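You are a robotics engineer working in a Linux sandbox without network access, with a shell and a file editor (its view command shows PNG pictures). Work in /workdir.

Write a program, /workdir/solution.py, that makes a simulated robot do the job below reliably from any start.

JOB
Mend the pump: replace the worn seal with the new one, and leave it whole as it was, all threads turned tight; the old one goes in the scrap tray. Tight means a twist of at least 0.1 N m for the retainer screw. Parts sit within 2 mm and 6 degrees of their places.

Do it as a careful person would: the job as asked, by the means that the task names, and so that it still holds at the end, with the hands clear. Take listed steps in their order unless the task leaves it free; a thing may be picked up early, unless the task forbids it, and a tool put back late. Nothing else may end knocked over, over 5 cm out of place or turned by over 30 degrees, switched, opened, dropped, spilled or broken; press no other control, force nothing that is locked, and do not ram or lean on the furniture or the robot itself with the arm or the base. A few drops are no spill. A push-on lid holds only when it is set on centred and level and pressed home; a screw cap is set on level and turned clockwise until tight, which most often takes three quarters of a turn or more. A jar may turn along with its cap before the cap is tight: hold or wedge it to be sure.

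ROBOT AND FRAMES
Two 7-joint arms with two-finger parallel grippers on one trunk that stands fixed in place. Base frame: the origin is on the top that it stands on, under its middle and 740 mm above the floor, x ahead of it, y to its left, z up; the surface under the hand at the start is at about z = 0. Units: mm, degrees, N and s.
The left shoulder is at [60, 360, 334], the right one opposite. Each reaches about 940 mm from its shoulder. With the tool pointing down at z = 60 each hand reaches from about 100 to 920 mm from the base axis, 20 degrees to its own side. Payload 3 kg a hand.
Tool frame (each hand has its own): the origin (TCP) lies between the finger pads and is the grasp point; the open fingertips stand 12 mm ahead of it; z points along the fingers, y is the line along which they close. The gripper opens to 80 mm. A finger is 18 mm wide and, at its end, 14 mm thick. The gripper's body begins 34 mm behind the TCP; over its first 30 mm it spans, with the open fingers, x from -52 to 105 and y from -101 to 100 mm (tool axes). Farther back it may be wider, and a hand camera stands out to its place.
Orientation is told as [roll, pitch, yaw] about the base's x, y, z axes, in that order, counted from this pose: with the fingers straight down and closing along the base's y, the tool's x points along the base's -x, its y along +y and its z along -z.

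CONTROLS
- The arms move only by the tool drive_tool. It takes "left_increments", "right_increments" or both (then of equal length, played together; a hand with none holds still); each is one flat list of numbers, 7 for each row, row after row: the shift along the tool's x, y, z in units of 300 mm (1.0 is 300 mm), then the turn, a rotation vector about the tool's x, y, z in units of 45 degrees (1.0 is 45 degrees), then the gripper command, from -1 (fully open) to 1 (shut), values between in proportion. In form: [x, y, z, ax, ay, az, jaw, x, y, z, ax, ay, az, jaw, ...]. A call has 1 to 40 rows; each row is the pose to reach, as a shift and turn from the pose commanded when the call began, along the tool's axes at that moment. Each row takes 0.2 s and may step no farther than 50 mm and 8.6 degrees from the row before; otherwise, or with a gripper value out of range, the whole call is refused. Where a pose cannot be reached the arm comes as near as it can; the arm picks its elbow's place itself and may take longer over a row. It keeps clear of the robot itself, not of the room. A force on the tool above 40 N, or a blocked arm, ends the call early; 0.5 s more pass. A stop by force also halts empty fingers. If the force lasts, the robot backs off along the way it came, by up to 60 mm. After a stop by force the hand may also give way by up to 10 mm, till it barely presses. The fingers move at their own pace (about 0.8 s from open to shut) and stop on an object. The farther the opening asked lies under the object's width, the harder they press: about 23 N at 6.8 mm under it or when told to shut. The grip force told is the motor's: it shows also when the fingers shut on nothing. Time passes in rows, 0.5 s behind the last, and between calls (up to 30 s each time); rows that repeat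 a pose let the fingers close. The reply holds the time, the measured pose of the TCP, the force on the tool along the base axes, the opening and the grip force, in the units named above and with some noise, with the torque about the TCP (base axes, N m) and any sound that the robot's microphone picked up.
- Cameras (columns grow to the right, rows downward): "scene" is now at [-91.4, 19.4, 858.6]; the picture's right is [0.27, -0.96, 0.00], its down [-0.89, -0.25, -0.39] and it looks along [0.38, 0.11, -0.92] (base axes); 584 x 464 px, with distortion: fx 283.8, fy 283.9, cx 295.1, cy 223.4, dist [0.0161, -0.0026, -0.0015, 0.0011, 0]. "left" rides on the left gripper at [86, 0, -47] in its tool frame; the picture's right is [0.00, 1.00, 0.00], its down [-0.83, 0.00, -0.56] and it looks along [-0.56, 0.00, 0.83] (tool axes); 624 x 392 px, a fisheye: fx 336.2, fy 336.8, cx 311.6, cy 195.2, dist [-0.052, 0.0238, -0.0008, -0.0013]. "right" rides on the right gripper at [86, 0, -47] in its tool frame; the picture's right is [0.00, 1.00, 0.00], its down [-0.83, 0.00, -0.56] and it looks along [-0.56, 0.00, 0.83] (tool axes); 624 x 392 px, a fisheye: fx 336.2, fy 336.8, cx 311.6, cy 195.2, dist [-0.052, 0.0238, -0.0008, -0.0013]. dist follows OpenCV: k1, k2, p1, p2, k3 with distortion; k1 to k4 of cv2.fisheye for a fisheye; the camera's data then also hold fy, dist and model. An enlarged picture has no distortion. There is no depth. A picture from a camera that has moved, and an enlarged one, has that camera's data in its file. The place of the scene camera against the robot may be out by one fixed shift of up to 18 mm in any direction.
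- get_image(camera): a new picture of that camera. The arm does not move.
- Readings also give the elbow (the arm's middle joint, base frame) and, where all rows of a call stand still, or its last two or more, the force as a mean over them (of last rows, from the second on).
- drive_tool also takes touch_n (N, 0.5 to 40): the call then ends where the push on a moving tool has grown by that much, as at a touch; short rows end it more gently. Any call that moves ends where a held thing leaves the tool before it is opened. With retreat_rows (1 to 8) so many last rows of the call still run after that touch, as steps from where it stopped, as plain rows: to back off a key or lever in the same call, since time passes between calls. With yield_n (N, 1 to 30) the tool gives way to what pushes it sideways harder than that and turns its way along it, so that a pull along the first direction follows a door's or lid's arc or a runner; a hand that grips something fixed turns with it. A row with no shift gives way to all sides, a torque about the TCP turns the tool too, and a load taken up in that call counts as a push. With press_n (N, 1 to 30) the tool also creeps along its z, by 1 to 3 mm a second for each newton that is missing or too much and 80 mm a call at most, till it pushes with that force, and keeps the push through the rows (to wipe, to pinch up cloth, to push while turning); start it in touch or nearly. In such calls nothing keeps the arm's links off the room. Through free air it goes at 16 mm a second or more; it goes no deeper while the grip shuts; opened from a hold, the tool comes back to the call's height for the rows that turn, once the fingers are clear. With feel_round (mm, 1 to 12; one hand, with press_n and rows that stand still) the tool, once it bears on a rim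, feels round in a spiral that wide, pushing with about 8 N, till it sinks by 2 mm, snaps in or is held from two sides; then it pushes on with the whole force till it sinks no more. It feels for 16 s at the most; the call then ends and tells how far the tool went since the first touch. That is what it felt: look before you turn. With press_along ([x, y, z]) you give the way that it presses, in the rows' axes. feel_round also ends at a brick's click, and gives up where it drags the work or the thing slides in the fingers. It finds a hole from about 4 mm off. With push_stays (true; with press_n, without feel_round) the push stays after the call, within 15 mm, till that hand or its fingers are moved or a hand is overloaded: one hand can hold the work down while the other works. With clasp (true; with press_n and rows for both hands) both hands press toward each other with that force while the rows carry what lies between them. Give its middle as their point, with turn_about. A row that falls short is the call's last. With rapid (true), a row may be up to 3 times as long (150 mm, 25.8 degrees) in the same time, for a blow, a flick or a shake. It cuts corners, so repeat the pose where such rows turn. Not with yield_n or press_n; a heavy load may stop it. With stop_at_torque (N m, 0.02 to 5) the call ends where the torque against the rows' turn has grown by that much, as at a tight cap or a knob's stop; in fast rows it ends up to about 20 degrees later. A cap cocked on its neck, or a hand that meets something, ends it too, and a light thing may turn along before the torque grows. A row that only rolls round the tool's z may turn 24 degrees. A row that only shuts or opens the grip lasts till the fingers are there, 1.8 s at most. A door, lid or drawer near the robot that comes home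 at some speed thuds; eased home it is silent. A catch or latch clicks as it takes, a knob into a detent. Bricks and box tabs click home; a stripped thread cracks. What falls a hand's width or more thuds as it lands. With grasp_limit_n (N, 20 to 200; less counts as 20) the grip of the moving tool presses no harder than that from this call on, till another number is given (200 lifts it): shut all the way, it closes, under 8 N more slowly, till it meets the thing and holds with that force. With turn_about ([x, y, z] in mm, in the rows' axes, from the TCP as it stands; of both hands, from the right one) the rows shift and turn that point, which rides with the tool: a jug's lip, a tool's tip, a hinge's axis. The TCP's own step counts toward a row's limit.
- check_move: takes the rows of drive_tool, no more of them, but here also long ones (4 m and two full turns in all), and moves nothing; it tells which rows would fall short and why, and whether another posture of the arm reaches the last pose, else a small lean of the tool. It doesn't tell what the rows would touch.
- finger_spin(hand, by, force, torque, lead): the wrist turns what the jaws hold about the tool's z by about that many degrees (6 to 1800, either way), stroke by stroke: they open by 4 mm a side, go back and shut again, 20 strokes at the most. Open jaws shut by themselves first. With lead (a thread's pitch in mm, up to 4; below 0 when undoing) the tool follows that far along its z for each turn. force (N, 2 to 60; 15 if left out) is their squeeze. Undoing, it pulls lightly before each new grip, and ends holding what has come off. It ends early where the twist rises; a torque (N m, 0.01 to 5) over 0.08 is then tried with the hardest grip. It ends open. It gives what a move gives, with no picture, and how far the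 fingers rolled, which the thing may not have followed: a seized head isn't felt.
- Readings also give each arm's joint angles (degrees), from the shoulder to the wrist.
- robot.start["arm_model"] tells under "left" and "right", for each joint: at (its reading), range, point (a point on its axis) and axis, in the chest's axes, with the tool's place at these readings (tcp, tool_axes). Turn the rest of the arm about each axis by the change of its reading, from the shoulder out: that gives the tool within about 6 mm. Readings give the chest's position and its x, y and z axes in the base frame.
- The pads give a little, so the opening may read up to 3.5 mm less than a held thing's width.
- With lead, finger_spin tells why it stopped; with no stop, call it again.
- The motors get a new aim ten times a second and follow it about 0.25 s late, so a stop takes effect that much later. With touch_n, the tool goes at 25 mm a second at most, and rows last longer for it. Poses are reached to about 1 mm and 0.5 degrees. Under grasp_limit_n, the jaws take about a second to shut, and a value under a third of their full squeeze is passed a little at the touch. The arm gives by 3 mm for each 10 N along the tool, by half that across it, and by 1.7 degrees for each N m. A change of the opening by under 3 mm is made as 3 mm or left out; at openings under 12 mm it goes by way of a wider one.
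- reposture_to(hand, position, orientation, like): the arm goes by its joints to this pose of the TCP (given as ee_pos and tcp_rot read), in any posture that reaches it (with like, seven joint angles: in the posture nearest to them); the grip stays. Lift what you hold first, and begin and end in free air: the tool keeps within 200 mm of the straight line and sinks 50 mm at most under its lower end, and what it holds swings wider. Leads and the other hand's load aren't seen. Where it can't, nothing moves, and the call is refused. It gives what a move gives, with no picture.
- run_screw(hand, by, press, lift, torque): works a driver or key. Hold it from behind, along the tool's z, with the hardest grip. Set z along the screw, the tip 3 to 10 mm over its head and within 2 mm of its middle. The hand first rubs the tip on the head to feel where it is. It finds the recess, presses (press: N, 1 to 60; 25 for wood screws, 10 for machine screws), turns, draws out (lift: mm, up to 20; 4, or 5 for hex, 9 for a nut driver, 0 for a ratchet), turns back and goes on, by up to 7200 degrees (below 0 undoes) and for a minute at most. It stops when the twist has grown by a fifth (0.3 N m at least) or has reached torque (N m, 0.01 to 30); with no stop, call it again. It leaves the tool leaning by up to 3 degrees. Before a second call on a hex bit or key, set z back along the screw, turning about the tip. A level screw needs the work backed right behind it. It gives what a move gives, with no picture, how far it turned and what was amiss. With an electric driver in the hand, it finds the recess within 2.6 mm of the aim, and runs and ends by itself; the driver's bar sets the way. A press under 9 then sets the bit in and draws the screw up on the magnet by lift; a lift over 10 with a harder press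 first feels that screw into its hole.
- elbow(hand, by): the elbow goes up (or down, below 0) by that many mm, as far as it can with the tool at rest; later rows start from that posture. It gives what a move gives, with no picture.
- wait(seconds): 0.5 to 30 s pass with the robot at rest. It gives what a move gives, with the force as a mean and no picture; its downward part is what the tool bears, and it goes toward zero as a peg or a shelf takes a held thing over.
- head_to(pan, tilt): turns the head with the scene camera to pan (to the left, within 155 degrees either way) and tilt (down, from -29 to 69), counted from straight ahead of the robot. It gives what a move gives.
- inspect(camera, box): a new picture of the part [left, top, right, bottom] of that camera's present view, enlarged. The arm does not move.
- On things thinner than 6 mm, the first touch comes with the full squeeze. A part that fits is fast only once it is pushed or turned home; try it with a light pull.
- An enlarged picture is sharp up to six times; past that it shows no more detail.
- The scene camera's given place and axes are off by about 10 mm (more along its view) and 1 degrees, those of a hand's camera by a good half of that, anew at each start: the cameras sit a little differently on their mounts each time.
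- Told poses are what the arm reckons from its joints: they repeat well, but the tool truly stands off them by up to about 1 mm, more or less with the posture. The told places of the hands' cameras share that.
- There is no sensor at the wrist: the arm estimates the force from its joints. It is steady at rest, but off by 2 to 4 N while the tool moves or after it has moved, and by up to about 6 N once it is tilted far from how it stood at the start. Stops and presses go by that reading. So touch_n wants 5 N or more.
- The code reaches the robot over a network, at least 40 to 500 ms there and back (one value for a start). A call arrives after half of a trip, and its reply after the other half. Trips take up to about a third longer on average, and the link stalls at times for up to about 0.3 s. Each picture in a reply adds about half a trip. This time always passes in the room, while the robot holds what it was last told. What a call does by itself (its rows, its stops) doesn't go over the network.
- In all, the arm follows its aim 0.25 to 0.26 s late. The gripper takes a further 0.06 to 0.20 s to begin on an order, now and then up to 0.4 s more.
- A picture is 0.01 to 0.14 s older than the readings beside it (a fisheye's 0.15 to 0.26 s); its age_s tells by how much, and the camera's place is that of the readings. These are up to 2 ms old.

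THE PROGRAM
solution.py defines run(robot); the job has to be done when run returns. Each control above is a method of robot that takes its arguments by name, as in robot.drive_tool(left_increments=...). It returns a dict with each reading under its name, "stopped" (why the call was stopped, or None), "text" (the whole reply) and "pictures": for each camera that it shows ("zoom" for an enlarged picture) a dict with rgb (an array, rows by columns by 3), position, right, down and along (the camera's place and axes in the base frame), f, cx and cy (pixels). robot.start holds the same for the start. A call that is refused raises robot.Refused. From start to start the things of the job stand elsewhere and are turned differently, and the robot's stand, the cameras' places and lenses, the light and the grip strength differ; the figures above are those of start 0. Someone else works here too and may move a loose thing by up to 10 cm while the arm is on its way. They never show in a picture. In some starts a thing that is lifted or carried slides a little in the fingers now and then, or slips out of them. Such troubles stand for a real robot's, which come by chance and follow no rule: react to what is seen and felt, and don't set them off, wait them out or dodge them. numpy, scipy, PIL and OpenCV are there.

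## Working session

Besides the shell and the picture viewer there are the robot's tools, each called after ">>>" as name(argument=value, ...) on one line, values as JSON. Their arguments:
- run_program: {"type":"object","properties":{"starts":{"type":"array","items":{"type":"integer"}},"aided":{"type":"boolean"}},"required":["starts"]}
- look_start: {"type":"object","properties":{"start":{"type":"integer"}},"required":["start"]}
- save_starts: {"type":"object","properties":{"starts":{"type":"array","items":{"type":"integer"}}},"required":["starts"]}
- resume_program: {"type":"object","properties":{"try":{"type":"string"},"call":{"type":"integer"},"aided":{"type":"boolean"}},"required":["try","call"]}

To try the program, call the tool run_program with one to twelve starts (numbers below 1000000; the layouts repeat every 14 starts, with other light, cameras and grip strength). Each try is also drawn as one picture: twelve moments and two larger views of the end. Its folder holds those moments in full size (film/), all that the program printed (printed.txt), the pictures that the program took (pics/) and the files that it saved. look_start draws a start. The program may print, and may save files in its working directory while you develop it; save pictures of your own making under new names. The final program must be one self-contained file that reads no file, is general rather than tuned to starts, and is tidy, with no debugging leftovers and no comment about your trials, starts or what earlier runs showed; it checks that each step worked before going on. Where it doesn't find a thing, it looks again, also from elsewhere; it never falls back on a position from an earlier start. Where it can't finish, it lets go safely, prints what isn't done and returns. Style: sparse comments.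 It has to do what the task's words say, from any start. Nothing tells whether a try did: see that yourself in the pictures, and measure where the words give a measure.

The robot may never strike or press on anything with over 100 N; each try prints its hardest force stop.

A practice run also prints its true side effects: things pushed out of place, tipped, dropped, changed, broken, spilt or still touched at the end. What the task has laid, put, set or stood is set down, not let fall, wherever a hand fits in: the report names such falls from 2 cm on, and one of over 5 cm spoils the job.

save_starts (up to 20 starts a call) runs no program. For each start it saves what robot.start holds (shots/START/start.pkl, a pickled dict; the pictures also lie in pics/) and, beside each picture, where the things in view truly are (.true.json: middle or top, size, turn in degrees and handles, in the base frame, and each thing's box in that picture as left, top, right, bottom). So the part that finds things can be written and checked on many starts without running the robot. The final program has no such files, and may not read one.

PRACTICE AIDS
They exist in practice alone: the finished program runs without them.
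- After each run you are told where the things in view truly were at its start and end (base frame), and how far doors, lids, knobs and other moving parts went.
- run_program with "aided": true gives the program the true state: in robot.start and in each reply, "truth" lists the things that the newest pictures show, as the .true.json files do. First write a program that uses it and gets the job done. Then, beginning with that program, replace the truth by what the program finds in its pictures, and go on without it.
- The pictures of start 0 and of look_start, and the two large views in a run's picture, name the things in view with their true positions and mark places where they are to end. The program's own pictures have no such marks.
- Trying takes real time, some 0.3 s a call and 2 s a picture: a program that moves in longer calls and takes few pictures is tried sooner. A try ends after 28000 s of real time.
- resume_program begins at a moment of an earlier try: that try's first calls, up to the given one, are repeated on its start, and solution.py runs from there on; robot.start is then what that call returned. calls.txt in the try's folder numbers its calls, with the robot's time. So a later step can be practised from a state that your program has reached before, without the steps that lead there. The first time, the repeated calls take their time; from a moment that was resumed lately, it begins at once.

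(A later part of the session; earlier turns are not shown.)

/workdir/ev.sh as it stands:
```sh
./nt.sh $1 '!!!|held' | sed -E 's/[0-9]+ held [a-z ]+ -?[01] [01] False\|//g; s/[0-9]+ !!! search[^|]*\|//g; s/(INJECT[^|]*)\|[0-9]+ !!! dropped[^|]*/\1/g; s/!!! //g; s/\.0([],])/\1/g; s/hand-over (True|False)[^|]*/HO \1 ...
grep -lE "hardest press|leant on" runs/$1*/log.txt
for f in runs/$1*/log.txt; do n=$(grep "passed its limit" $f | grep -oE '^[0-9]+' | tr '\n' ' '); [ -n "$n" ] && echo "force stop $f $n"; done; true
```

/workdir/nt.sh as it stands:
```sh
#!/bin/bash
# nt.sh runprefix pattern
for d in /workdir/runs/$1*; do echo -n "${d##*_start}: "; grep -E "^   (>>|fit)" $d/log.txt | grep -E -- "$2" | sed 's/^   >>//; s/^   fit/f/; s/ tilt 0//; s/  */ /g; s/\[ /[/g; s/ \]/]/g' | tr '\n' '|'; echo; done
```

```bash
cd /workdir && cat dev/bench.py
```

```text
class Bench:
    """What is known of the bench, and how the left hand gets about over it and finds the parts."""

    def __init__(self, robot):
        self.link = Link(robot)
        self.left, self.right = Arm(self.link, "left"), Arm(self.link, "right")
        self.cylinder = Part("cylinder", CYLINDER, [(57, 22), (57, 30)], CYLINDER_SEAT, clear=42, limit=200)
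        self.retainer = Part("retainer", RETAINER, [(25.4, 11.8), (38.7, 4)], RETAINER_SEAT, clear=13)
        self.screw = Part("screw", SCREW, [(10.8, 23), (5, 5)], SCREW_ENTERED, clear=9, sure=5)
        self.worn = Part("worn seal", SEAL, [(42.2, 4), (42.2, 4.5)], SEAL_SEAT, clear=6, shut_to=40.5)
        self.new = Part("new seal", SEAL, [(42.2, 4), (42.2, 4.5)], SEAL_SEAT, clear=6, shut_to=40.5)
        self.posts = [(self.left.shoulder, 100, 450), (self.right.shoulder, 100, 450), (self.left.chest, 70, 900)]
        self.holding = None

    def others(self, part):
        return [other for other in (self.cylinder, self.retainer, self.worn, self.new)
                if other is not part and other.p is not None]

    def stand_back(self):
        arm = self.left
        if arm.p[2] < 280:
            self.hop(*self.moved(arm.p, arm.R, at_height(arm.p if self.far(arm.p) else self.pump + [130, 0, 0], 300)))
        if np.abs(arm.q - PARK).max() < 30:
            arm.follow(arm.joint_way(WAITING))
        elif np.abs(arm.q - WAITING).max() > 15:
            arm.swing(arm.pose_at(WAITING))

    def park(self):
        self.stand_back()
        self.left.follow(self.left.joint_way(PARK))
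        self.left.reposture(PARK)

    def come_to_pump(self):
        self.stand_back()
        self.left.swing((self.pump + [20, 0, 280], frame(WORK_YAW)))

    def towards(self, p):
        return bearing(p - self.left.shoulder)

    def round_shoulder(self, towards, radius):
        return at_height(self.left.shoulder + heading(towards) * radius, 320)

    def moved(self, p, R, to):
        """A pose taken to another place with the same twist of the wrist."""
        return to, turned(self.towards(to) - self.towards(p)) @ R

    def far(self, p):
        """Whether a place is on the left, where tall things stand."""
        return self.towards(p) > -35

    def hop(self, p, R):
        arm = self.left
        way = np.linspace(*(at_height(end, max(end[2], 200)) for end in (arm.p, p)), 15)
        low = not self.far(arm.p) and all(self.has_room(*pose) for pose in product(way, (arm.R, R)))
        arm.hop(p, R, 200 if low else 300)

    def turn_hand(self, p, R):
        """Readies the left hand for a pose. It makes its large turns only in the open."""
        arm = self.left
        far = self.far(arm.p), self.far(p)
        if any(far) and distance(arm.p[:2], p[:2]) > 120 or angle_between(arm.R, R) > 30:
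            start, end = (self.round_shoulder(self.towards(end), 340) if beyond else self.pump + [130, -40, 230]
                          for end, beyond in zip((arm.p, p), far))
            self.hop(*self.moved(arm.p, arm.R, start))
            crossing = [(self.round_shoulder(-20, 380), frame(-60))] * (far[0] != far[1])
            arm.swing(*crossing, self.moved(p, R, end))

    def travel(self, p, R):
        arm = self.left
        if distance(arm.p[:2], p[:2]) < 25 and angle_between(arm.R, R) < 12:
            return arm.go(p, R)
        self.turn_hand(p, R)
        if not self.far(p):
            return self.hop(p, R)
        arm.hop(at_height(p, max(p[2], 300)), R, 300)
        if p[2] < 299 and arm.go(p, R, step=5, touch_n=10):
            raise Trouble("something is in the left hand's way")

    def leaflet_gap(self, points):
        return np.maximum(self.leaflet.query(points[..., :2])[0] - 5, points[..., 2] - LEAFLET_TOP).min()

    def clearance(self, points):
        """How far points stay from the bench, the wall, the leaflet and the pump's body."""
        x, y, z = ((points - self.left.level(self.pump, 0)) @ turned(self.pump_turn)).T
        gaps = [np.max([x0 - x, x - x1, y0 - y, y - y1, z - top], 0) for x0, x1, y0, y1, top in PUMP_BOXES]
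        return min(np.min(gaps), z.min() + 3.5, self.leaflet_gap(points), self.wall - 5 - points[..., 0].max())

    def has_room(self, p, R, part=None, margins=(0.5, 5)):
        """Whether the hand, open for a part, is clear of the pump, the robot's stand and the other parts."""
        posts = self.posts + [(self.pump + heading(self.pump_turn) * side, 4, 126) for side in (34, -34)]
        posts += [(self.pump, 21.5, SEAL_SEAT)] + [other.post for other in self.others(part or self.holding)]
        for outline, margin in zip(hand_outline(part.opening if part else 80), margins):
            points = p + outline @ R.T
            gaps = [np.maximum(distance(points[:, :2], c[:2]) - radius, points[:, 2] - top) for c, radius, top in posts]
            if min(np.min(gaps), self.clearance(points)) < margin:
                return False
        return True

    def has_posture(self, p, R):
        """Whether the left arm reaches a pose with its elbow and wrist clear of tall things."""
        q = self.left.posture(p, R)
        wrist, bulge = self.left.wrist_at(q)
        return (distance(self.left.pose_at(q)[0], p) < 1 and q[1] < 72 and abs(q[2]) < 20 and -202 < q[6] < 112
                and self.clearance(bulge) > 45 and self.leaflet_gap(wrist) > 55)

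    def choose(self, poses, part=None):
        """The first of the tool poses that has room and that the left arm reaches from above."""
        arm, refused = self.left, []
        for margins, (p, R) in product([(0.5, 5), (-2, 0)], poses):
            tried = any(distance(p, p1) < 15 and angle_between(R, R1) < 12 for p1, R1 in refused)
            if len(refused) < 120 and not tried and self.has_room(p, R, part, margins):
                if self.has_posture(p, R):
                    self.turn_hand(p, R)
                    if arm.can_reach(*[(at_height(p, z), R) for z in np.linspace(max(p[2], 200), p[2], 4)]):
                        return p, R
                note("refused", p.round(), angles(R).round())  #D
                refused.append((p, R))
        raise Trouble(f"the {part.name if part else 'place'} is out of reach")

    def find_pump(self):
        scene = View(self.link.now["pictures"]["scene"])
        for pan in (-10, -30, 30, None):
            for p in sweep(scene, CYLINDER, vec(330, 0, CYLINDER_SEAT), 400, 3):
                reed = find_reed(self.link.zoom("scene", scene, p + UP * 48.4, 40), p + UP * 48.4)
                if reed:
                    return scene, reed.centre
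            if pan is None:
                raise Trouble("the pump is not to be found")
            self.link("head_to", pan=pan, tilt=67)
            scene = self.link.look("scene")

    def survey(self):
        """Finds the pump, trues both hand cameras on it and keeps pictures of the undisturbed bench."""
        scene, mark = self.find_pump()
        self.right.swing((mark + [150, -100, 190], frame(30)))
        top, _ = self.right.calibrate(mark, RIGHT_SIGHTINGS)
        self.right.go(top + [110, -80, 200], frame(150))
        self.right.swing(AWAY)
        self.left.swing(self.left.pose_at(MIDWAY))
        top, self.pump_turn = self.left.calibrate(at_height(top, mark[2]), LEFT_SIGHTINGS)
        self.pump, self.overviews, taken = at_height(top, 0), [], []
        self.cylinder.stands_at(self.left.level(top, CYLINDER_SEAT), turned(self.pump_turn))
        for wish in ([240, -130, 0], [150, -20, 0], [250, 0, 0]):
            taken.append(free_spot(scene, at_height(mark, 0) + wish, taken))
        self.cylinder.rest, self.retainer.rest, spare = (self.left.level(spot + top - mark, 0) for spot in taken)
        self.screw.rest = self.worn.rest = self.new.rest = spare
        for shift, R in OVERVIEWS:
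            self.left.hop(self.pump + shift, R, 250)
            self.overviews.insert(0, (self.pump + shift, R, self.left.look()))
        self.find_bounds(self.overviews[0][2])

    def find_bounds(self, view):
        """The mat's colour, the wall, and the ground that the leaflet hides beyond the pump."""
        self.tint = mat_tint(view, self.worn.rest)
        rgb, grid = view.plan(self.pump + [300, 270, 0], 190, 8)
        covered = blobs(view.sees(grid) & ~tinted(rgb, *self.tint[:3]), grid)
        self.leaflet = KDTree(np.reshape([p[:2] for blob in covered if blob.length > 120 for p in blob.points], (-1, 2)))
        p, _, picture = self.right.first
        self.wall = mat_end(View(picture, self.right.fix, self.right.gain), self.tint, self.right.level(p, 0))
        note("wall", self.wall, np.round(self.tint, 2), self.leaflet.n)  #D

    def locate(self, part, spread=8):
        """Measures a part close to where it should be."""
        view, spin = part.seen_by(self.left), 8 * (part.shape is CYLINDER)
        freedom = [5, 5, 5, 8, 8, spin] if part.strayed else [spread, spread, 0, 0, 0, spin]
        fit = Fit(view, part.shape, part.p, freedom, part.R, part.shape.height / 2)
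        if fit.clarity < 2.5 or not part.looks_right(view, fit):
            return False
        part.p, part.R = fit.p, fit.R
        self.settle(part, view)
        return True

    def settle(self, part, view):
        """Slides a part that seems to be about on the bench along the line of sight till it is."""
        gap, sight = part.points[:, 2].min() - self.left.table, part.p - view.eye
        if gap < (7 if part is self.screw else 2.5):
            part.p = part.p - sight * gap / sight[2]

    def look_down(self, near, aside, radius):
        """An enlarged picture of a place, with the left camera so far aside from over it."""
        frames = [frame(self.towards(near) + turn, 25) for turn in (250, 200, 300, 70)]
        eye = vec(min(near[0], self.wall - 130), near[1], 0) + aside
        poses = [(at_height(eye - R @ CAMERA, z), R) for R in frames for z in (240, 300)]
        self.travel(*self.choose([(p, R) for p, R in poses if p[2] >= 300 or not self.far(p)]))
        return self.left.zoom(near, radius)

    def lookouts(self, near):
        """Pictures of the whole bench, first where a thing was lost, each with the earlier one from there."""
        beyond = [(self.round_shoulder(towards, 330), frame(towards - 110, 25), None) for towards in (-20, 20, 55)]
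        beyond.sort(key=lambda stance: distance(stance[0], near))
        close = self.overviews + [(vec(self.wall - 220, self.pump[1] - 60, 330), frame(180, 25), None)]
        for p, R, before in beyond + close if self.far(near) else close + beyond:
            self.travel(p, R)
            yield self.left.look(), before

    def examine(self, part, near, half):
        """Looks at a place from two sides for a part that lies in any way."""
        out = heading(bearing(near - self.pump - [0, np.clip((near - self.pump)[1], 0, 120), 0])) * 40 * (near[2] < 100)
        views = [self.look_down(near, out + heading(self.towards(near) + 20) * side, part.shape.radius + 1.3 * half[0])
                 for side in (55, -55)]
        shape = BARREL if part.shape is CYLINDER else part.shape
        return [(fit, views) for fit in find_poses(views, shape, near, half)
                if self.clearance(fit.p + shape.points @ fit.R.T) > -9 and part.looks_right(views[0], fit)][:1]

    def likely_places(self, part):
        """Places where the bench has changed or shows the part's rim, each with the box to search there."""
        arm = self.left
        known = [(other.middle, 18) for other in self.others(part)] + [(c, radius + 30) for c, radius, _ in self.posts]
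        on_pump = [(arm.level(self.pump + [0, 10, 0], 122 + part.shape.height / 2), [56, 56, 32])]
        if part is self.screw:
            on_pump.clear()
        elif distance(arm.p[:2], self.pump[:2]) < 20:
            yield on_pump.pop()
        for view, before in self.lookouts(arm.p):
            bench = arm.level(arm.p, 0)
            places = islands(view, self.tint, bench + UP * 10, part.size)
            if part is not self.screw:
                places += list(sweep(view, part.shape, bench, 300, 2))
            if before:
                ignored = [(self.pump + UP * 130, 50)] + [(o.middle, o.shape.radius) for o in self.others(part)]
                places[:0] = changes(before, view, bench + UP * 12, part.shape.radius, ignored)
            for place in places:
                fresh = all(distance(place[:2], spot[:2]) > radius for spot, radius in known)
                if fresh and self.clearance(arm.level(place, 30)) > -5 and in_the_open(view, self.tint, place, part.size / 2):
                    known.append((place, 18))
                    yield arm.level(place, 10 + part.shape.rims[0][0] / 2), [26, 26, 20]
            if before and on_pump:
                yield on_pump.pop()

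    def search(self, part):
        note("!!! search", part.name)  #D
        found = []
        if distance(self.right.p, HOLDING[0]) < 20:
            with suppress(Dropped):
                self.right.go(*ASIDE, step=20)
        for near, half in self.likely_places(part):
            with suppress(Trouble):
                found += self.examine(part, near, half)
            note("place", near.round(), [round(fit.clarity, 1) for fit, _ in found])  #D
            if any(fit.clarity > part.sure for fit, _ in found):
                break
        fit, views = max(found, key=lambda sighting: sighting[0].clarity, default=(None, None))
        if not fit or fit.clarity < 0.75 * part.sure:
            raise Trouble(f"the {part.name} is not to be found")
        part.p, part.R, part.strayed, part.views = fit.p, fit.R, True, views + [self.left.look()]
        if part.shape is CYLINDER:
            spins = [Fit(views, TRIM, fit.p, [1, 1, 1, 0, 0, 6], fit.R @ turned(spin)) for spin in range(0, 180, 10)]
            part.R = max(spins, key=lambda spun: spun.clarity).R
        part.flipped = tilt(fit.R) > 110
        self.settle(part, views[0])
        note("!!! found", part.name, part.middle.round(1), round(tilt(part.R)), round(fit.score, 2), true(part.name))  #D


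class Handling(Bench):
    """Picking parts up, standing them upright and setting them down."""

    def grasps(self, part, failed):
        """Tool poses that close across the part, the squarest and least hemmed in first."""
        towards, spin, options = self.towards(part.p), bearing(part.R[:, 0]) + WORK_YAW, []
        cramped = part.p[2] < 100 and distance(part.p[:2], self.right.shoulder[:2]) < 310
        wanted = towards - 110 if self.far(part.p) else 185 if cramped else WORK_YAW
        bare = bare_bench(part.views, self.tint)
        for turn, pitch in product(range(0, 360, 5), range(-110, 111, 5)):
            R = part.face @ frame(turn, pitch)
            yaw, lean = yaw_of(R), 180 - tilt(R)
            if abs(R[2, 1]) > 0.4 or lean > 52 or any(angle_between(R, other) < 25 for other in failed):
                continue
            cost = 2 * abs(pitch) + lean + 100 * abs(R[2, 1]) + 0.1 * abs(wrap(yaw - wanted))
            if part.shape is CYLINDER and tilt(part.face) < 45:
                cost += abs(wrap(turn, 180)) if part.flipped else 0.5 * abs(wrap(yaw - spin, 180))
            p = part.contact - R[:, 2] * 9
            tips, body = (p + outline @ R.T for outline in hand_outline(part.opening))
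            p = p + max(0, self.left.table + 0.7 - tips[:, 2].min()) * at_height(1.4 * R[:, 2], 1)
            if part.strayed and p[2] < 60:
                cost -= 200 * bare(tips).mean() + 60 * bare(body[:56]).mean()
            options.append((cost, p, R))
        return [option[1:] for option in sorted(options, key=lambda option: option[0])]

    def grasp(self, part):
        arm, failed = self.left, []
        for _ in range(6):
            arm.opening, contact = part.opening, part.contact
            if self.seated(part):
                p, R = contact + UP * 9, frame(WORK_YAW + self.pump_turn)
            else:
                p, R = self.choose(self.grasps(part, failed), part)
            self.travel(p + UP * 45, R)
            if not self.locate(part):
                self.search(part)
                continue
            p = p + (part.contact - contact) * [1, 1, part.points[:, 2].min() > arm.table + 1]
            arm.go(p + UP * 35, R, step=8, rest=0)
            if arm.go(p, R, step=4, touch_n=12):
                arm.rise(0.5)
            if arm.p[2] - p[2] < 4:
                arm.grip(part.shut_to, part.limit)
                if arm.holds(part.width):
                    return self.take_hold(part)
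                arm.grip(part.opening)
            note("!!! grasp failed", part.name, (arm.p - p).round(1))  #D
            failed.append(R)
            arm.rise(45, step=10)
        raise Trouble(f"the {part.name} cannot be gripped")

    def seated(self, part):
        return distance(part.p, self.left.level(self.pump, part.seat)) < 9 and tilt(part.R) < 5

    def take_hold(self, part):
        """Counts the part's turn about its axis so that the hand comes to the pump at its working yaw."""
        spin = bearing(part.R.T @ self.left.R[:, 1]) - 90 - WORK_YAW
        part.R = part.R @ turned(spin - wrap(spin, 180) * (part.shape is CYLINDER))
        part.attach(self.left)
        self.holding = part

    def check(self, part, arm=None):
        if not (arm or self.left).holds(part.width):
            raise Dropped(f"the {part.name} left the hand")

    def lift(self, part):
        self.left.rise(10, step=1.5, rest=0)
        self.left.rise(part.clear + 5 + 20 * part.strayed, step=6, rest=0)
        self.check(part)

    def measure_held(self, part):
        """Sees how the part sits in the fingers, in case it has slid."""
        self.check(part)
        part.track(self.left)
        view, spin, sag = part.seen_by(self.left), 8 * (part.shape is CYLINDER), part.shape.height / 8
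        fit = Fit(view, part.shape, part.p, [3, 3, 0, 0, 0, spin], part.R)
        slid = Fit(view, part.shape, part.p - UP * sag, [7, 7, 6 + sag, 10, 10, spin], part.R, part.grips[0][1])
        if slid.score > max(fit.score + (0.15 if distance(slid.p, fit.p) > 2.7 else 0.35), 0.4):
            note("slid", part.name, (slid.p - part.p).round(1), round(tilt(slid.R)))  #D
            fit = slid
        if fit.score > 0.33:
            part.p, part.R = fit.p, fit.R
            part.attach(self.left)

    def lower(self, part, arm, p, R):
        """Brings the held part down by touch."""
        arm.go(p + UP * (10 + part.shape.height / 4), R, step=15, rest=0)
        self.check(part, arm)
        for _ in range(2):
            arm.go(p - UP * 5, R, step=1.5, touch_n=5, rest=0)
            if arm.p[2] - p[2] < 2:
                break
        note("down", part.name, round(arm.p[2] - p[2], 1), angles(R).round())  #D

    def release(self, part, arm, opening=None):
        part.track(arm)
        arm.grip(opening or part.opening)
        self.holding = None
        arm.rise(48, step=10)

    def slant(self, part):
        """The hand's pitch that would bring the held part level."""
        axis = part.turn[:, 2] * (-1 if part.flipped else 1)
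        return float(np.degrees(np.arctan2(axis[0], -axis[2])))

    def set_aside(self, part):
        """Sets the held part level on the bench, or else lays it so that the next grip can."""
        arm, slant, yaws = self.left, self.slant(part), (WORK_YAW, 210, 30)
        if abs(slant) > 58 or part is self.screw:
            slant, yaws = slant - 90 * np.sign(slant), (210, 30) if slant > 0 else (30, 210)
        frames = [frame(yaw, slant * share) for share in np.linspace(1, 0, 11) for yaw in yaws]
        p, R = self.choose([part.resting_pose(part.rest, R) for R in frames], part)
        self.travel(p + UP * 50, R)
        self.lower(part, arm, p, R)
        self.release(part, arm)
        if tilt(part.R) < 10:
            part.stands_at(arm.level(part.p, 0), turned(bearing(part.R[:, 0])))
            if self.locate(part):
                return
        self.search(part)

    def turn_over(self, part):
        """Passes a part that is upside down to the right hand, which stands it on the bench."""
        left, right = self.left, self.right
        self.stand_back()
        left.swing(PASSING_PART)
        self.measure_held(part)
        part.flipped = False
        axis = part.R[:, 2]
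        across = np.cross(axis, left.R[:, 1]) / distance(np.cross(axis, left.R[:, 1]), 0)
        p, R = part.contact + axis * 7.5, np.c_[np.cross(axis, across), across, -axis]
        right.opening = part.opening
        right.swing((p + axis * 110, R))
        right.go(p + axis * 45, R, step=15)
        for back in (0, 3, -2.5):
            right.go(p + axis * back, R, step=3, touch_n=10)
            right.grip(part.shut_to, part.limit)
            passed = right.holds(part.width)
            if passed:
                break
            right.grip(part.opening)
        note("!!! hand-over", passed, (right.p - p).round(1), right.read("contact_force"), true(part.name), part.middle.round(1))  #D
        (left if passed else right).grip(80)
        if passed:
            part.attach(right)
            self.holding = None
        left.go(left.p - left.R[:, 2] * 60, step=8, rest=0)
        with suppress(Dropped):
            right.go(p + axis * 100, R)
        self.stand_back()
        if passed:
            with suppress(Dropped):
                p, R = part.resting_pose(right.level(part.rest, 0), frame(35))
                right.swing((p + UP * 200, R))
                self.lower(part, right, p, R)
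                self.release(part, right)
        right.opening, part.flipped = 80, not passed
        right.rise(max(300 - right.p[2], 10))
        right.swing(AWAY)
        self.come_to_pump()
        self.search(part) if passed else self.set_aside(part)
```

```bash
cd /workdir && cat dev/job.py dev/debug.py dev/ddrop.py dev/drops.py; cat lg.py pm.py off.py offb.py
```

```text
class Job(Handling):
    def __init__(self, robot):
        super().__init__(robot)
        self.driver = Driver(self)

    def carry(self, part, deliver):
        """Takes a part and hands it to `deliver`. What slips out is found, stood upright and taken again."""
        for _ in range(8):
            try:
                two_handed = part.flipped and part not in (self.worn, self.screw)
                if two_handed and self.driver.held:
                    self.driver.use(self.driver.put_back)
                    self.come_to_pump()
                self.take(part)
                slant, twist = self.slant(part), abs(wrap(bearing(part.turn[1]) - 90 - WORK_YAW))
                note("held", part.name, round(slant), round(twist), part.flipped)  #D
                square = (-52 if part is self.screw else -22) < slant < 12 and twist < 15
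                if square and (part is self.worn or not part.flipped):
                    return deliver(part)
                if two_handed and part.flipped and abs(slant) < 35:
                    self.turn_over(part)
                else:
                    self.set_aside(part)
            except Dropped:
                note("!!! dropped", part.name, self.left.p)  #D
                self.holding, self.left.opening, part.fell = None, 80, True
                self.left.rise(max(220 - self.left.p[2], 10))
                self.search(part)
                if part is self.worn and self.in_tray(part):
                    print("The worn seal fell into the tray and was not set down.")
                    return None
        raise Trouble(f"the {part.name} cannot be brought to its place")

    def take(self, part):
        """Lifts a part. If a seal clings to the retainer, both go back for another try."""
        arm = self.left
        for attempt in range(14):
            self.grasp(part)
            if part is not self.retainer or not self.seated(part):
                return self.lift(part)
            p, R, seat = arm.p, arm.R, arm.level(part.p, SEAL_SEAT)
            sway = R[:, 1] * (attempt % 2)
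            arm.play([(p + UP * 0.6 * k + sway * (-1) ** (k // 2), R) for k in range(1, 12)]
                     + [(p + UP * z, R) for z in (8, 11, 14, 17, 17)])
            view = arm.zoom(seat + UP * 10, 34)
            stays, clings = (Fit(view, LIP, seat + UP * z, [2, 2, 1], R @ FLIP).score for z in (0, 17))
            note("stays", round(stays, 2), round(clings, 2))  #D
            if stays > max(clings, 0.4):
                arm.rise(22, step=6, rest=0)
                return self.check(part)
            arm.go(p + UP * 7, R, step=4, rest=0)
            arm.go(p - UP * 3, R, step=1.2, touch_n=5, rest=0)
            arm.grip(part.opening)
            self.holding = None
        raise Trouble("the seal clings to the retainer")

    def install(self, part):
        arm = self.left
        for nudge in (0, 1.3, -1.3, 2.6, -2.6, 0) if part is self.screw else (0, 0, 0, 0):
            place = arm.level(self.pump + heading(WORK_YAW) * nudge, part.seat), turned(self.pump_turn)
            p, R = part.tool_pose(*place)
            self.travel(p + UP * (part.clear + 20), R)
            self.measure_held(part)
            p, R = part.tool_pose(*place)
            for height in (8, 2):
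                arm.go(p + UP * (part.clear + height), R, step=4, rest=0)
            arm.go(p - UP * 3, R, step=1.2, touch_n=6, rest=0)
            zs = [round(arm.p[2] - p[2], 1)]  #D
            if part in (self.cylinder, self.retainer):
                arm.press(14, 3)
                zs.append(round(arm.p[2] - p[2], 1))  #D
            if arm.p[2] - p[2] > 1.8 and part is not self.screw:
                arm.press(10, 2, feel_round=3)
                zs.append(round(arm.p[2] - p[2], 1))  #D
            note("install", part.name, *zs, (arm.p - p)[:2].round(1))  #D
            if arm.p[2] - p[2] < 2.5:
                self.release(part, arm)
                part.stands_at(*place)
                return self.confirm(part)
            self.lift(part)
        raise Trouble(f"the {part.name} does not go home")

    def confirm(self, part):
        """Sees that a part sits on the pump, and so where the pump now stands."""
        if not (self.screw_is_in() if part is self.screw else self.locate(part, 4)):
            raise Dropped(f"the {part.name} does not sit on the pump")
        note("confirm", part.name, (part.p - self.pump).round(1))  #D
        if part is not self.screw:
            self.pump = at_height(part.p, 0)

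    def screw_is_in(self):
        head = self.left.level(self.pump, SCREW_LOOSE)
        return Fit(self.left.zoom(head, 25), HEAD, head, [4, 4]).score > 0.4

    def sight_pump(self, shape, height):
        arm = self.left
        for above in (60, 80):
            self.travel(arm.level(self.pump, height + above), frame(WORK_YAW))
            fit = Fit(arm.zoom(arm.level(self.pump, height + 5), 34), shape, arm.level(self.pump, height), [8, 8])
            if fit.score > 0.38:
                note("sight", (fit.p - self.pump).round(1))  #D
                self.pump = at_height(fit.p, 0)
                return
        raise Trouble("the piston is not to be seen")

    def find_tray(self):
        arm = self.left
        self.turn_hand(self.round_shoulder(50, 320), leaning(50, 10, 0))
        for towards in (50, 65, 35, 50):
            arm.go(self.round_shoulder(towards, 320), leaning(towards, 10, 0))
            tray = find_tray(arm.look(), arm.level(arm.p, TRAY_RIM), 300)
            if tray:
                out = at_height(tray.centre - arm.shoulder, 0) + [7, 0, 0]
                R = leaning(bearing(out), max(0, (320 - distance(out, 0)) / 4), tray.turn)
                arm.go(tray.centre + UP * 90, R)
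                fit = Fit(arm.look(), TRAY, tray.centre, [20, 20, 0, 0, 0, 8], turned(tray.turn))
                if fit.score > 0.35:
                    return arm.level(fit.p, TRAY_FLOOR), R
        raise Trouble("the scrap tray is not to be found")

    def in_tray(self, part):
        if not tinted(part.views[0].colours(part.middle + circle(25, 0)), *RED).any():
            return False
        floor, R = self.find_tray()
        return np.all(np.abs((part.middle - floor) @ R) < [41, 56, 24])

    def scrap(self, part):
        arm = self.left
        floor, R = self.find_tray()
        self.lower(part, arm, floor + [7, 0, 13], R)
        arm.rise(1, rest=0)
        self.release(part, arm, part.width + 6)
        arm.rise(40)
        if not any(distance(p, floor) < 45 for p in sweep(arm.look(), SEAL, floor, 80, 2)):
            raise Dropped("the worn seal is not in the tray")

    def remove_cylinder(self):
        self.travel(self.cylinder.contact + UP * 54, frame(WORK_YAW + self.pump_turn))
        if self.locate(self.cylinder):
            self.pump_turn = bearing(self.cylinder.R[:, 0])
        self.carry(self.cylinder, self.set_aside)

    def remove_retainer(self):
        self.driver.use(self.driver.withdraw)
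        self.come_to_pump()
        self.sight_pump(RETAINER, RETAINER_SEAT)
        self.worn.stands_at(self.left.level(self.pump, SEAL_SEAT))
        self.retainer.stands_at(self.left.level(self.pump, RETAINER_SEAT))
        self.carry(self.retainer, self.set_aside)

    def fit_seal(self):
        arm, part = self.left, self.new
        self.sight_pump(PISTON, SEAL_SEAT)
        self.travel(self.pump + [130, -40, 230], frame(185))
        for part.p in sweep(arm.look(), SEAL, arm.level(arm.p, STAND_TOP), 260, 3):
            if self.locate(part):
                break
        else:
            self.search(part)
        self.carry(part, self.install)

    def fit_retainer(self):
        self.carry(self.retainer, self.install)
        note("screw in", self.screw_is_in())  #D
        if self.retainer.fell and not self.screw_is_in():
            self.search(self.screw)
            self.carry(self.screw, self.install)

    def fit_cylinder(self):
        self.come_to_pump()
        self.sight_pump(RETAINER, RETAINER_SEAT)
        self.carry(self.cylinder, self.install)
        self.left.rise(110)

    def steps(self):
        driver = self.driver
        return [("find the pump", self.survey),
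                ("take off the cylinder", self.remove_cylinder),
                ("undo the screw", lambda: driver.use(driver.drive, False)),
                ("take off the retainer", self.remove_retainer),
                ("scrap the worn seal", lambda: self.carry(self.worn, self.scrap)),
                ("fit the new seal", self.fit_seal),
                ("refit the retainer", self.fit_retainer),
                ("tighten the screw", lambda: driver.use(driver.drive, True)),
                ("put the driver back", lambda: driver.use(driver.put_back)),
                ("refit the cylinder", self.fit_cylinder)]

    def put_down(self, arm, R):
        if arm.read("finger_gap") > 3 and arm.read("grasp_force") > 2:
            arm.swing((at_height(self.worn.rest, 300), R))
            arm.go(arm.level(self.worn.rest, 10), step=4, touch_n=8)
            arm.grip(80)
            arm.rise(280)

    def give_up(self):
        """Sets down what the hands hold and takes them clear."""
        left, right, driver = self.left, self.right, self.driver
        steps = [lambda: left.rise(max(300 - left.p[2], 10), step=15), lambda: right.rise(50, step=10), driver.withdraw,
                 lambda: self.put_down(left, frame(180)), self.stand_back,
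                 lambda: driver.put_back() if driver.held else self.put_down(right, frame(35))]
        for step in steps:
            with suppress(Trouble, self.link.robot.Refused):
                step()


def run(robot):
    job = Job(robot)
    todo = job.steps()
    try:
        while todo:
            todo[0][1]()
            todo.pop(0)
    except (Trouble, robot.Refused) as trouble:
        log(traceback.format_exc())  #D
        job.give_up()
        print(f"Stopped: {trouble}. Not done: {', '.join(name for name, _ in todo)}.")
    else:
        print("The pump is mended.")


# ---- development only
import traceback, pickle, re
np.set_printoptions(suppress=True, legacy="1.25")
_LOG = open("log.txt","w")
DBG = dict(n=0, truth={}, prev={}, fits=[])
def log(*a):
    print(*a, file=_LOG); _LOG.flush()
def note(*a):
    log(f"   >>{DBG['n']}",*a)
def true(name):
    t=DBG["truth"].get({"cylinder":"finned cylinder","retainer":"seal retainer","screw":"retainer screw"}.get(name,name)); return t and (t.get("centre") or t.get("top"), t.get("tilt"))
def true_tip(arm,R):
    t=DBG["truth"].get("electric cross screwdriver shaft"); return t and ((vec(*t["pivot"])-arm.p)@R).round(1)
_call = Link.__call__
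def _logged(self, name, **args):
    DBG["n"] += 1
    try:
        o = _call(self, name, **args)
    except self.robot.Refused as e:
        log(DBG["n"], name, "REFUSED", e); raise
    for t in o.get("truth") or []:
        DBG["truth"][t["name"]] = t
    h = args.get("hand") or ("left" if "left_increments" in args else "right" if "right_increments" in args else None)
    if name == "check_move": log(DBG["n"], name, o["text"][:200])
    elif h:
        extra = [l[:160] for l in o["text"].split("\n") if not l.startswith(("clock","left_","right_","chest","head pan","stopped in","stops so far")) and "joints allow" not in l]
        opts = {k: v for k, v in args.items() if not k.endswith("increments") and k not in ("hand","position","orientation","like","press_along")}
        log(DBG["n"], name[:5], h[0], o["clock"], o[h+"_ee_pos"], o[h+"_tcp_rot"], "F", o[h+"_contact_force"], "Tz", o[h+"_ft_torque"][2], "g", o[h+"_finger_gap"], o[h+"_grasp_force"], "q", [round(x) for x in o[h+"_joint angles"]], opts or "", str(o["stopped"] or "")[:110], extra or "")
    elif name in ("inspect", "get_image"):
        log(DBG["n"], name, args.get("camera"))
    ch = []
    for t in o.get("truth") or []:
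        if "shaft" in t["name"]: continue
        s = (t.get("centre") or t.get("top"), t.get("yaw"), t.get("tilt")) if "now" not in t else t["now"]
        key = t["name"] + str("top" in t)
        if DBG["prev"].get(key) != s: ch.append(f"{t['name'][:14]} {s}")
        DBG["prev"][key] = s
    if ch: log("      T:", "; ".join(ch))
    return o
Link.__call__ = _logged
_fit = Fit.__init__
def _fitted(self, view, shape, p, spread, *a, **k):
    _fit(self, view, shape, p, spread, *a, **k)
    name = next((n for n, v in globals().items() if v is shape), "?")
    DBG["fits"].append(dict(n=DBG["n"], shape=name, p=p, spread=spread, args=a, fp=self.p, fR=self.R, score=self.score))
    if not isinstance(view, list): log(f"   fit{DBG['n']}", name, len(spread), self.p.round(1), (self.p-p).round(1), "tilt", round(tilt(self.R)), "yaw", round(bearing(self.R[:,0]),1), "score", round(self.score,2))
Fit.__init__ = _fitted
_run = run
def run(robot):
    try: _run(robot)
    except Exception: log(traceback.format_exc()); print(traceback.format_exc()[-300:])
    pickle.dump(DBG["fits"], open("fits.pkl","wb"))


# practice harness: lets the driver fall on its usual ways, again and again
HD=dict(left=None,job=None)
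_steps=Job.steps
def steps(self):
    r=np.random.default_rng(int(abs(self.link.robot.start["pictures"]["scene"]["position"][0]*1000))+5)
    HD.update(job=self); s=_steps(self); d=self.driver
    def once():
        d.use(lambda: (self.right.swing(d.stand_by(90)), d.measure(), self.right.go(at_height(self.pump, d.reach + 190), d.upright(90))))
        HD["left"]=r.uniform(*RANGE)
        d.use(d.withdraw); HD["left"]=None
        note("!!! OK")
    return s[:2]+[("drop",once)]*4+[s[8]]
RANGE=(330,440)
Job.steps=steps
_playd=Arm.play
def playd(self,poses,**options):
    if HD["left"] is not None and self.side=="right" and HD["job"].driver.held and not options:
        p=self.p
        for k,(p1,R1) in enumerate(poses):
            HD["left"]-=distance(p,p1); p=p1
            if HD["left"]<0:
                HD["left"]=None; _playd(self,poses[:max(k-2,0)]); self.opening=80
                note("!!! INJECT",p.round()); _playd(self,poses[max(k-2,0):k+2]); self.grip(80)
                raise Dropped("injected")
    return _playd(self,poses,**options)
Arm.play=playd


# practice harness: opens the fingers during carries
H=dict(job=None,plan=None,rng=None)
PARTS=("cylinder","retainer","worn seal","new seal"); CHANCE=0.4; EDGE=0.35
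_carry=Job.carry
def carry(self,part,deliver):
    H["job"]=self
    if H["rng"] is None: H["rng"]=np.random.default_rng(int(abs(self.link.robot.start["pictures"]["scene"]["position"][0]*1000)))
    r=H["rng"]; H["plan"]=None
    if part.name in PARTS and r.random()<CHANCE:
        H["plan"]=["edge",r.uniform(2,60)] if r.random()<EDGE else ["path",r.uniform(20,1100 if part is self.worn else 280)]
    return _carry(self,part,deliver)
Job.carry=carry
_play=Arm.play
def play(self,poses,**options):
    plan=H["plan"]
    if plan and self.side=="left" and H["job"].holding and not options:
        p,R=self.p,self.R; C=H["job"].pump
        for k,(p1,R1) in enumerate(poses):
            d=distance(p,p1); r0,r1=distance(p[:2],C[:2]),distance(p1[:2],C[:2]); s=None
            if plan[0]=="edge" and (r0-plan[1])*(r1-plan[1])<0 and d>5: s=(plan[1]-r0)/(r1-r0)
            if plan[0]=="path":
                plan[1]-=d
                if plan[1]<0 and d>5: s=1
            if s is not None:
                H["plan"]=None; at=p+(p1-p)*s; v=(p1-p)/d*H["rng"].uniform(2,12)
                _play(self,poses[:k]+[(at-v*0.7,R1)]); self.opening=80
                note("!!! INJECT",plan[0],(at-C).round())
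                _play(self,[(at+v*j,R1) for j in (0.3,1.3,2.3)])
                raise Dropped("injected")
            p=p1
    return _play(self,poses,**options)
Arm.play=play
import sys,re,os
d=sys.argv[1]; rng=[tuple(map(int,r.split('-'))) for r in sys.argv[2].split(',')]
keep=sys.argv[3].split(',') if len(sys.argv)>3 else ['zzz']
n=0
for l in open(f'/workdir/runs/{d}/log.txt'):
    l=l.rstrip()
    m=re.match(r'(\d+) ',l)
    if m: n=int(m.group(1))
    if re.match(r"Traceback|  File|    [a-z~^(]|     +[~^]|$",l): continue
    if not any(a<=n<=b for a,b in rng) or l.startswith('....'): continue
    if re.match(r'\d+ (inspect|get_image)',l): l=l[:len(m.group(1))+4]
    if l.startswith('      T:'):
        it=[x for x in l[9:].split('; ') if any(k in x for k in keep)]
        if not it: continue
        l='  T: '+'; '.join(it)
    l=re.sub(r'stopped in row (\d+) \(.*? hand\): (the force on the tool )?',r'STOP\1 ',l)
    l=l.replace('changed by as much as was asked','touch'); l=re.sub(r'; the commanded pose.*?( \[|$)',r'\1',l)
    l=re.sub(r'(left|right) hand out of reach, approached as far as the arm can','OOR',l)
    l=re.sub(r" ?\[?hardest press of base, trunk or arm so far: (\d+) N.\]?",r" HP\1",l)
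    if 'Q' not in os.environ: l=re.sub(r' q \[.*?\]','',l); l=re.sub(r' Tz \S+','',l)
    l=l.replace('.0,',',').replace('.0]',']').replace(', ',',').replace('drive ','').replace("'",'').replace(' tilt 0','')
    print(re.sub(' +',' ',l).replace('[ ','[')[:260])
import sys,glob,re,json,numpy as np
from PIL import Image
from mont import mont
def picmap(r):
    ns=[int(m.group(1)) for l in open(f'/workdir/runs/{r}/log.txt') for m in [re.match(r'(\d+) (inspect|get_image) (left|right|scene)',l)] if m]
    fs=sorted(glob.glob(f'/workdir/runs/{r}/pics/*.png'),key=lambda f:int(f.split('/')[-1].split('_')[0]))
    return dict(zip(ns,fs[len(fs)-len(ns):]))
def load(f):
    d=json.load(open(f[:-4]+'.json')); d={k:np.array(v) if isinstance(v,list) else v for k,v in d.items()}; d['rgb']=np.array(Image.open(f).convert('RGB')); return d
if __name__=='__main__':
    fs=[]
    for a in sys.argv[3:]:
        r,ns=a.split(':'); m=picmap(r); fs+=[m[int(n)][9:] for n in ns.split(',')]
    mont(fs,'pics/m.png',int(sys.argv[1]),float(sys.argv[2]))
import pickle
exec(open('/workdir/dev/base.py').read()); exec(open('/workdir/dev/motion.py').read())
class Rb: start=pickle.load(open('/workdir/shots/0/start.pkl','rb'))
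link=Link(Rb); L,Rt=Arm(link,'left'),Arm(link,'right')
np.set_printoptions(suppress=True,precision=1,linewidth=150)
exec(open('/workdir/dev/vision.py').read())
from mont import mont
def shots(r): return pickle.load(open(f'/workdir/runs/{r}/shots.pkl','rb'))
def u8(x): return (np.clip(x,0,1)*255).astype(np.uint8)
def TT(s,name):
    t=s['truth'][name]; return vec(*(t.get('centre') or t['top']))
R12=[f'012_start{k}' for k in (0,1,2,7,11,12)]
FIX=pickle.load(open('/workdir/dev/fix.pkl','rb'))
def VW(r,s): return View(s['pic'],FIX[r,s['side']][:6])
exec(open('/workdir/dev/shapes.py').read())
def overlay(v,shape,f,col=(0,255,0),im=None):
    im=u8(np.sqrt(v.rgb)).copy() if im is None else im; P,_=shape.visible(f.R.T@(v.eye-f.p))
    for u in v.project(f.p+P@f.R.T): cv2.circle(im,tuple(int(round(a)) for a in np.clip(u,-9999,9999)),1,col,-1)
    return im
from scipy.ndimage import maximum_filter
def accum(items,rs,zs,arcs=((-176,176),(-95,95),(85,275)),top=10):
    for arc in arcs:
        A=0
        for v,p,R in items:
            fld=cv2.GaussianBlur(edge_field(v.blurred(1.2)),(0,0),1.2)*3
            a=np.radians(bearing(R.T@(v.eye-p))+np.linspace(*arc,48))
            d=np.c_[np.cos(a),np.sin(a),0*a]@R.T; t=np.c_[-np.sin(a),np.cos(a),0*a]@R.T
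            P=p+rs[None,:,None,None]*d+zs[:,None,None,None]*R[:,2]
            uv=v.project(P); w=v.project(P+t*.1)-uv; db=2*np.arctan2(w[...,0],-w[...,1])
            m=sample(fld,uv); A=A+(m[...,0]*np.cos(db)+m[...,1]*np.sin(db)).mean(-1)/len(items)
        pk=sorted(np.argwhere(A==maximum_filter(A,5)),key=lambda p:-A[tuple(p)])[:top]
        print(arc,len(items),' '.join(f'({rs[j]:.2f},{zs[i]:.1f}){A[i,j]:.2f}' for i,j in pk))
from pm import picmap,load
import re,glob
def fixes(r): return {m.group(1):np.array(eval(m.group(2))) for m in re.finditer(r'cal (\w+) (\[.*?\])',open(f'/workdir/runs/{r}/log.txt').read())}
def PV(r,n,side='left'): return View(load(picmap(r)[n]),fixes(r)[side][:6])
def SV(s): return View(s['pic'],s['fix'])
def pairs():
    P={}
    for k in (0,1,3,4,5,6):
        S=[s for s in shots(f'021_start{k}') if s['tag']=='pair']
        for a,b in zip(S[::2],S[1::2]): P[k,a['name']]=([SV(a),SV(b)],a['truth'][a['name']])
    return P
exec(open('/workdir/off.py').read())
for f in ('parts','driver','bench','job'): exec(open(f'/workdir/dev/{f}.py').read())
note=lambda *a:None
J=Job(Rb); J.pump=vec(190,-40,0); J.pump_turn=0; J.wall=712; J.leaflet=KDTree(np.zeros((0,2))); J.worn.rest=vec(440,-40,0); J.retainer.rest=vec(340,-60,0); J.tint=(190,25,.2,.2)
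J.cylinder.stands_at(vec(430,-170,0))
def place(part,mid,axis):
    axis=np.array(axis,float)/np.linalg.norm(axis); R=Rot.align_vectors([axis],[UP])[0].as_matrix(); part.stands_at(vec(*mid)-axis*part.shape.height/2,R); part.flipped=tilt(R)>110
def options(part,n=3):
    G=J.grasps(part,[])
    for m in [(0.5,5),(-2,0)]:
        ok=[g for g in G if J.has_room(*g,part,m)]
        print(m,len(ok),[(angles(R).round().tolist(),bool(J.has_posture(p,R))) for p,R in ok[::max(1,len(ok)//n)]])
```

```bash
cd /workdir && ls runs | tail -12; ./ev.sh 042; python3 lg.py 042_start140 100-150 electric | cut -c1-220 | tail -60
```

```text
040_start151
040_start152
041_start140
041_start142
041_start146
041_start152
042_start140
042_start142
042_start146
042_start147
042_start151
042_start152
140: 78 INJECT [529. -222. 385.]|107 dropped driver [419.7 -560.5 419.6]|132 dropped driver [419.7 -560.5 419.5]|159 dropped driver [419.7 -560.5 419.5]|183 dropped driver [420. -560.2 420.9]|
142: 79 INJECT [548. -255. 383.]|109 green [0 28 0] [14 0 0] [0 14 0]|121 hand-over [460.1 -40.6 522.9] [461.9 -40.4 519.7] ([461, -42, 452], 0)|131 OK|136 INJECT [523. -225. 389.]|163 green [0 -36 0] [0 18 0] [18 0 0]|173 hand-over [460.5 -40.9 523.3] [461.9 -41.3 522.] ([461, -42, 454], 0)|183 OK|188 INJECT [523. -225. 389.]|212 green [0 0 -20] [0 0 20] [0 0 0]|222 hand-over [460.4 -39.7 523.4] [461.2 -38.9 523.2] ([461, -41, 455], 0)|233 OK|238 INJECT [560. -270. 380.]|268 green [0 0 -20] [0 0 20] [0 0 0]|278 hand-over [460.5 -39.6 523.1] [461.2 -40. 521.2] ([462, -42, 453], 0)|289 OK|
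146: 45 dropped cylinder [431.7 -170.2 143.7]|59 found cylinder [436.5 -83.6 24.9] 180 0.7 ([436, -83, 24], 180)|71 held cylinder 1 60 True|81 HO True|121 found cylinder [429.8 -169.4 26.3] 2 0.68 ([429, -169, 24], 0)|133 held cylinder 2 0 False|173 INJECT [529. -222. 386.]|195 green [0 -36 0] [0 18 0] [18 0 0]|204 hand-over [460.7 -40.2 523.] [461.4 -41.2 518.1] ([461, -41, 453], 0)|212 OK|216 INJECT [506. -192. 388.]|245 green [0 34 0] [17 0 0] [0 17 0]|255 hand-over [460.2 -39.6 523.1] [459.5 -42.3 520.] ([461, -41, 454], 0)|266 OK|270 INJECT [550. -254. 382.]|303 dropped driver [420.3 -559.7 419.2]|324 green [0 -31 0] [0 14 0] [17 0 0]|334 hand-over [460.7 -40.5 523.9] [461.8 -42.6 521.1] ([461, -42, 455], 0)|342 OK|346 INJECT [550. -254. 382.]|372 green [0 0 0] [0 0 0] [0 0 0]|381 hand-over [459.5 -40.2 522.2] False ([460, -41, 394], 180)|
147: 79 INJECT [530. -222. 385.]|103 green [0 0 20] [0 0 0] [0 0 20]|113 hand-over [460.8 -40.1 524.1] [460.8 -38.1 523.3] ([461, -40, 456], 1)|123 OK|129 INJECT [550. -254. 382.]|167 dropped driver [420.2 -559.5 419.7]|192 dropped driver [420.5 -560.2 419.7]|217 dropped driver [420.5 -560.3 419.7]|242 dropped driver [420.5 -560.3 419.7]|
151: 79 INJECT [523. -225. 389.]|118 dropped driver [419.6 -560.4 420.1]|140 dropped driver [420.7 -559.9 420.3]|162 dropped driver [419.7 -560.1 420.2]|187 dropped driver [419.7 -560.1 420.2]|
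152: 79 INJECT [500. -199. 394.]|104 green [0 -31 0] [0 15 0] [16 0 0]|114 hand-over [460.8 -40.2 521.4] [462.7 -42.7 520.] ([461, -42, 453], 0)|124 OK|129 INJECT [500. -199. 395.]|160 dropped driver [420.9 -560.1 419.8]|178 green [0 32 0] [17 0 0] [0 15 0]|179 dropped driver [419.8 -560.5 419.8]|197 green [0 0 0] [0 0 0] [0 0 0]|208 hand-over [461.7 -39.9 523.] [470.6 -60.6 521.9] ([470, -60, 455], 0)|
103 l 189.0 [444.1,-41.9,301.2] [0,2,179.9] F [-1.3,1.2,-2.5] g 48.8 44.6
 T: electric cross ([415,-40,307],89,91)
104 l 197.6 [443.5,-40.6,140.6] [0,2,179.9] F [-0.1,-1,-2.8] g 48.8 44.6 {touch_n: 8}
 T: electric cross ([414,-39,147],89,91)
105 l 204.6 [444.5,-41.6,22.3] [0,2,179.9] F [-0.2,-0.3,-1.5] g 48.8 44.6 {touch_n: 8} STOP32 touch
 T: electric cross ([415,-39,29],89,91)
106 l 205.7 [444.6,-41.7,22.4] [0,2,179.9] F [0,-0.9,0.7] g 79.7 0.0 {grasp_limit_n: 200}
 T: electric cross ([416,-34,28],90,90)
107 l 208.1 [444.1,-42.5,301.7] [0,2,179.9] F [-0.1,0.4,-0.1] g 79.7 0.0
 >>107 !!! dropped driver [419.7 -560.5 419.6]
108 r 209.2 [419.7,-560.6,419.6] [0.1,0,35] F [1.3,0.6,0.2] g 79.9 0.1
109 l 214.4 [441.8,181.2,464.3] [0.1,0.1,-25.1] F [0.9,0.5,-0.5] g 79.7 0.0
110 l 219.5 [291.4,-9.4,325.8] [-0.3,0.1,175.7] F [-0.9,1.3,-2.7] g 79.7 0.1
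111 l 221.8 [209.4,-41.8,279.4] [0.2,0.1,120] F [0.4,0.6,-0.1] g 79.7 0.1
112 repos l 223.1 [209.7,-41.8,279.4] [0.2,0.1,120] F [0.5,0.4,0.4] g 79.7 0.2
113 l 224.9 [319.6,-81.6,229.7] [0.1,0,130.1] F [-1.4,1.1,0.2] g 79.7 0.0
114 l 227.7 [319.5,-81.6,230.1] [0.3,24.8,-175] F [2.4,1,-0.8] g 79.7 0.1
115 l 229.5 [279.2,-100.8,349.9] [-0.1,25.1,-179.9] F [-0.6,-0.2,-0.5] g 79.7 0.1
116 get
117 check_move every row is in reach
118 l 231.8 [351.5,-57.1,239.8] [-0.2,24.9,-159.2] F [0.4,-0.6,3.1] g 79.7 0.0
119 ins
120 l 233.3 [319.1,-81.8,230.2] [-0.2,25,-163.5] F [1.7,0.6,1.1] g 61.7 0.1
121 l 235.6 [320,-81.2,230.2] [0.2,2.2,166] F [-0.9,1,-1.4] g 61.7 0.0
122 check_move every row is in reach
123 l 237.7 [446.2,-34.9,142.4] [-0.2,2.1,-179.9] F [-0.6,0,-0.9] g 61.7 0.0
124 l 243.5 [446.4,-34.9,21.3] [0,1.6,179.6] F [-0.7,-1.1,0.8] g 61.7 0.0 {touch_n: 14}
125 l 244.9 [446.3,-34.8,21.3] [-0.1,1.6,179.6] F [-0.8,-0.8,-0.1] g 52.4 45.2 {grasp_limit_n: 200}
126 l 248.5 [445.6,-34.7,91] [-0.1,1.8,179.6] F [-0.8,0.1,-3.2] g 52.4 44.9
 T: electric cross ([415,-34,97],90,90)
127 l 252.3 [445.6,-33.8,300.9] [0,1.8,179.6] F [-0.3,-1.3,-5.4] g 52.4 44.2
 T: electric cross ([415,-33,307],90,90)
128 l 253.3 [443.7,-41.5,300.1] [0,1.9,-179.9] F [0.5,-1.1,-4.9] g 52.4 44.8
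 T: electric cross ([413,-41,306],90,90)
129 l 261.9 [443.9,-42.2,140.8] [0,1.9,-179.9] F [-1.1,0.8,-3.8] g 52.2 44.8 {touch_n: 8}
 T: electric cross ([413,-41,147],90,91)
130 l 268.9 [444.3,-42.1,21.4] [0,1.6,-180] F [1.3,-0.7,-3.2] g 52.0 44.1 {touch_n: 8} STOP32 touch
 T: electric cross ([414,-41,28],90,90)
131 l 270.1 [444.2,-41.2,21.6] [-0.2,2.1,-180] F [0.7,0.3,-0.7] g 79.9 0.1 {grasp_limit_n: 200}
 T: electric cross ([414,-41,28],91,90)
132 l 272.5 [444.8,-39.5,301.2] [-0.2,2.1,-180] F [-1,0.9,1.5] g 79.9 0.1
 >>132 !!! dropped driver [419.7 -560.5 419.5]
133 r 273.6 [419.7,-560.5,419.6] [0.1,0,35] F [1.2,0.7,0.1] g 79.9 0.1
134 l 278.8 [441.1,182,461.8] [-0.3,-0.3,-24.8] F [0.5,0.9,-1.2] g 79.9 0.1
135 l 283.9 [289.3,-8.3,325.3] [0.1,0.2,175.3] F [-1.3,0.2,-0.5] g 79.9 0.1
136 l 286.2 [210.2,-42.3,281.5] [0,-0.4,120.4] F [1.9,-0.4,-0.7] g 79.9 0.0
137 l 288.0 [320.2,-81.2,229.1] [0.3,-0.6,130.1] F [0.4,1,-0.5] g 79.9 0.0
138 repos l 289.4 [320,-81.3,229.3] [0.3,-0.6,130.1] F [0.3,1.1,-0.6] g 79.9 0.0
139 l 292.2 [319.5,-81.3,230.1] [0,25.1,-175] F [0.6,1.5,0.2] g 79.9 0.1
140 repos l 293.5 [319.5,-81.2,230] [0,25.1,-175.1] F [0.6,1.6,0.2] g 79.9 0.0
141 l 295.3 [279.6,-101.1,350.2] [-0.3,25,-179.8] F [2.5,1.1,0.8] g 79.9 0.1
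142 get
143 check_move every row is in reach
144 l 297.5 [349.1,-63.8,239.1] [0.4,24.9,-159.6] F [0.2,0.3,2.1] g 79.9 0.0
145 ins
146 l 298.7 [319,-81.6,230.5] [0.4,24.9,-163.3] F [-0.1,0.2,1.7] g 61.9 0.1
147 l 300.9 [320.3,-81.8,229.8] [0.1,2.1,167.1] F [0.8,-0.4,1] g 61.9 0.1
148 check_move every row is in reach
149 l 303.1 [443.8,-40.8,141.6] [-0.2,1.9,-179.3] F [-0.8,2.6,-1.2] g 61.9 0.1
150 l 308.7 [444.2,-40.4,22.1] [-0.2,1.9,-179.8] F [0.6,-0.6,1.2] g 61.9 0.0 {touch_n: 14}
```

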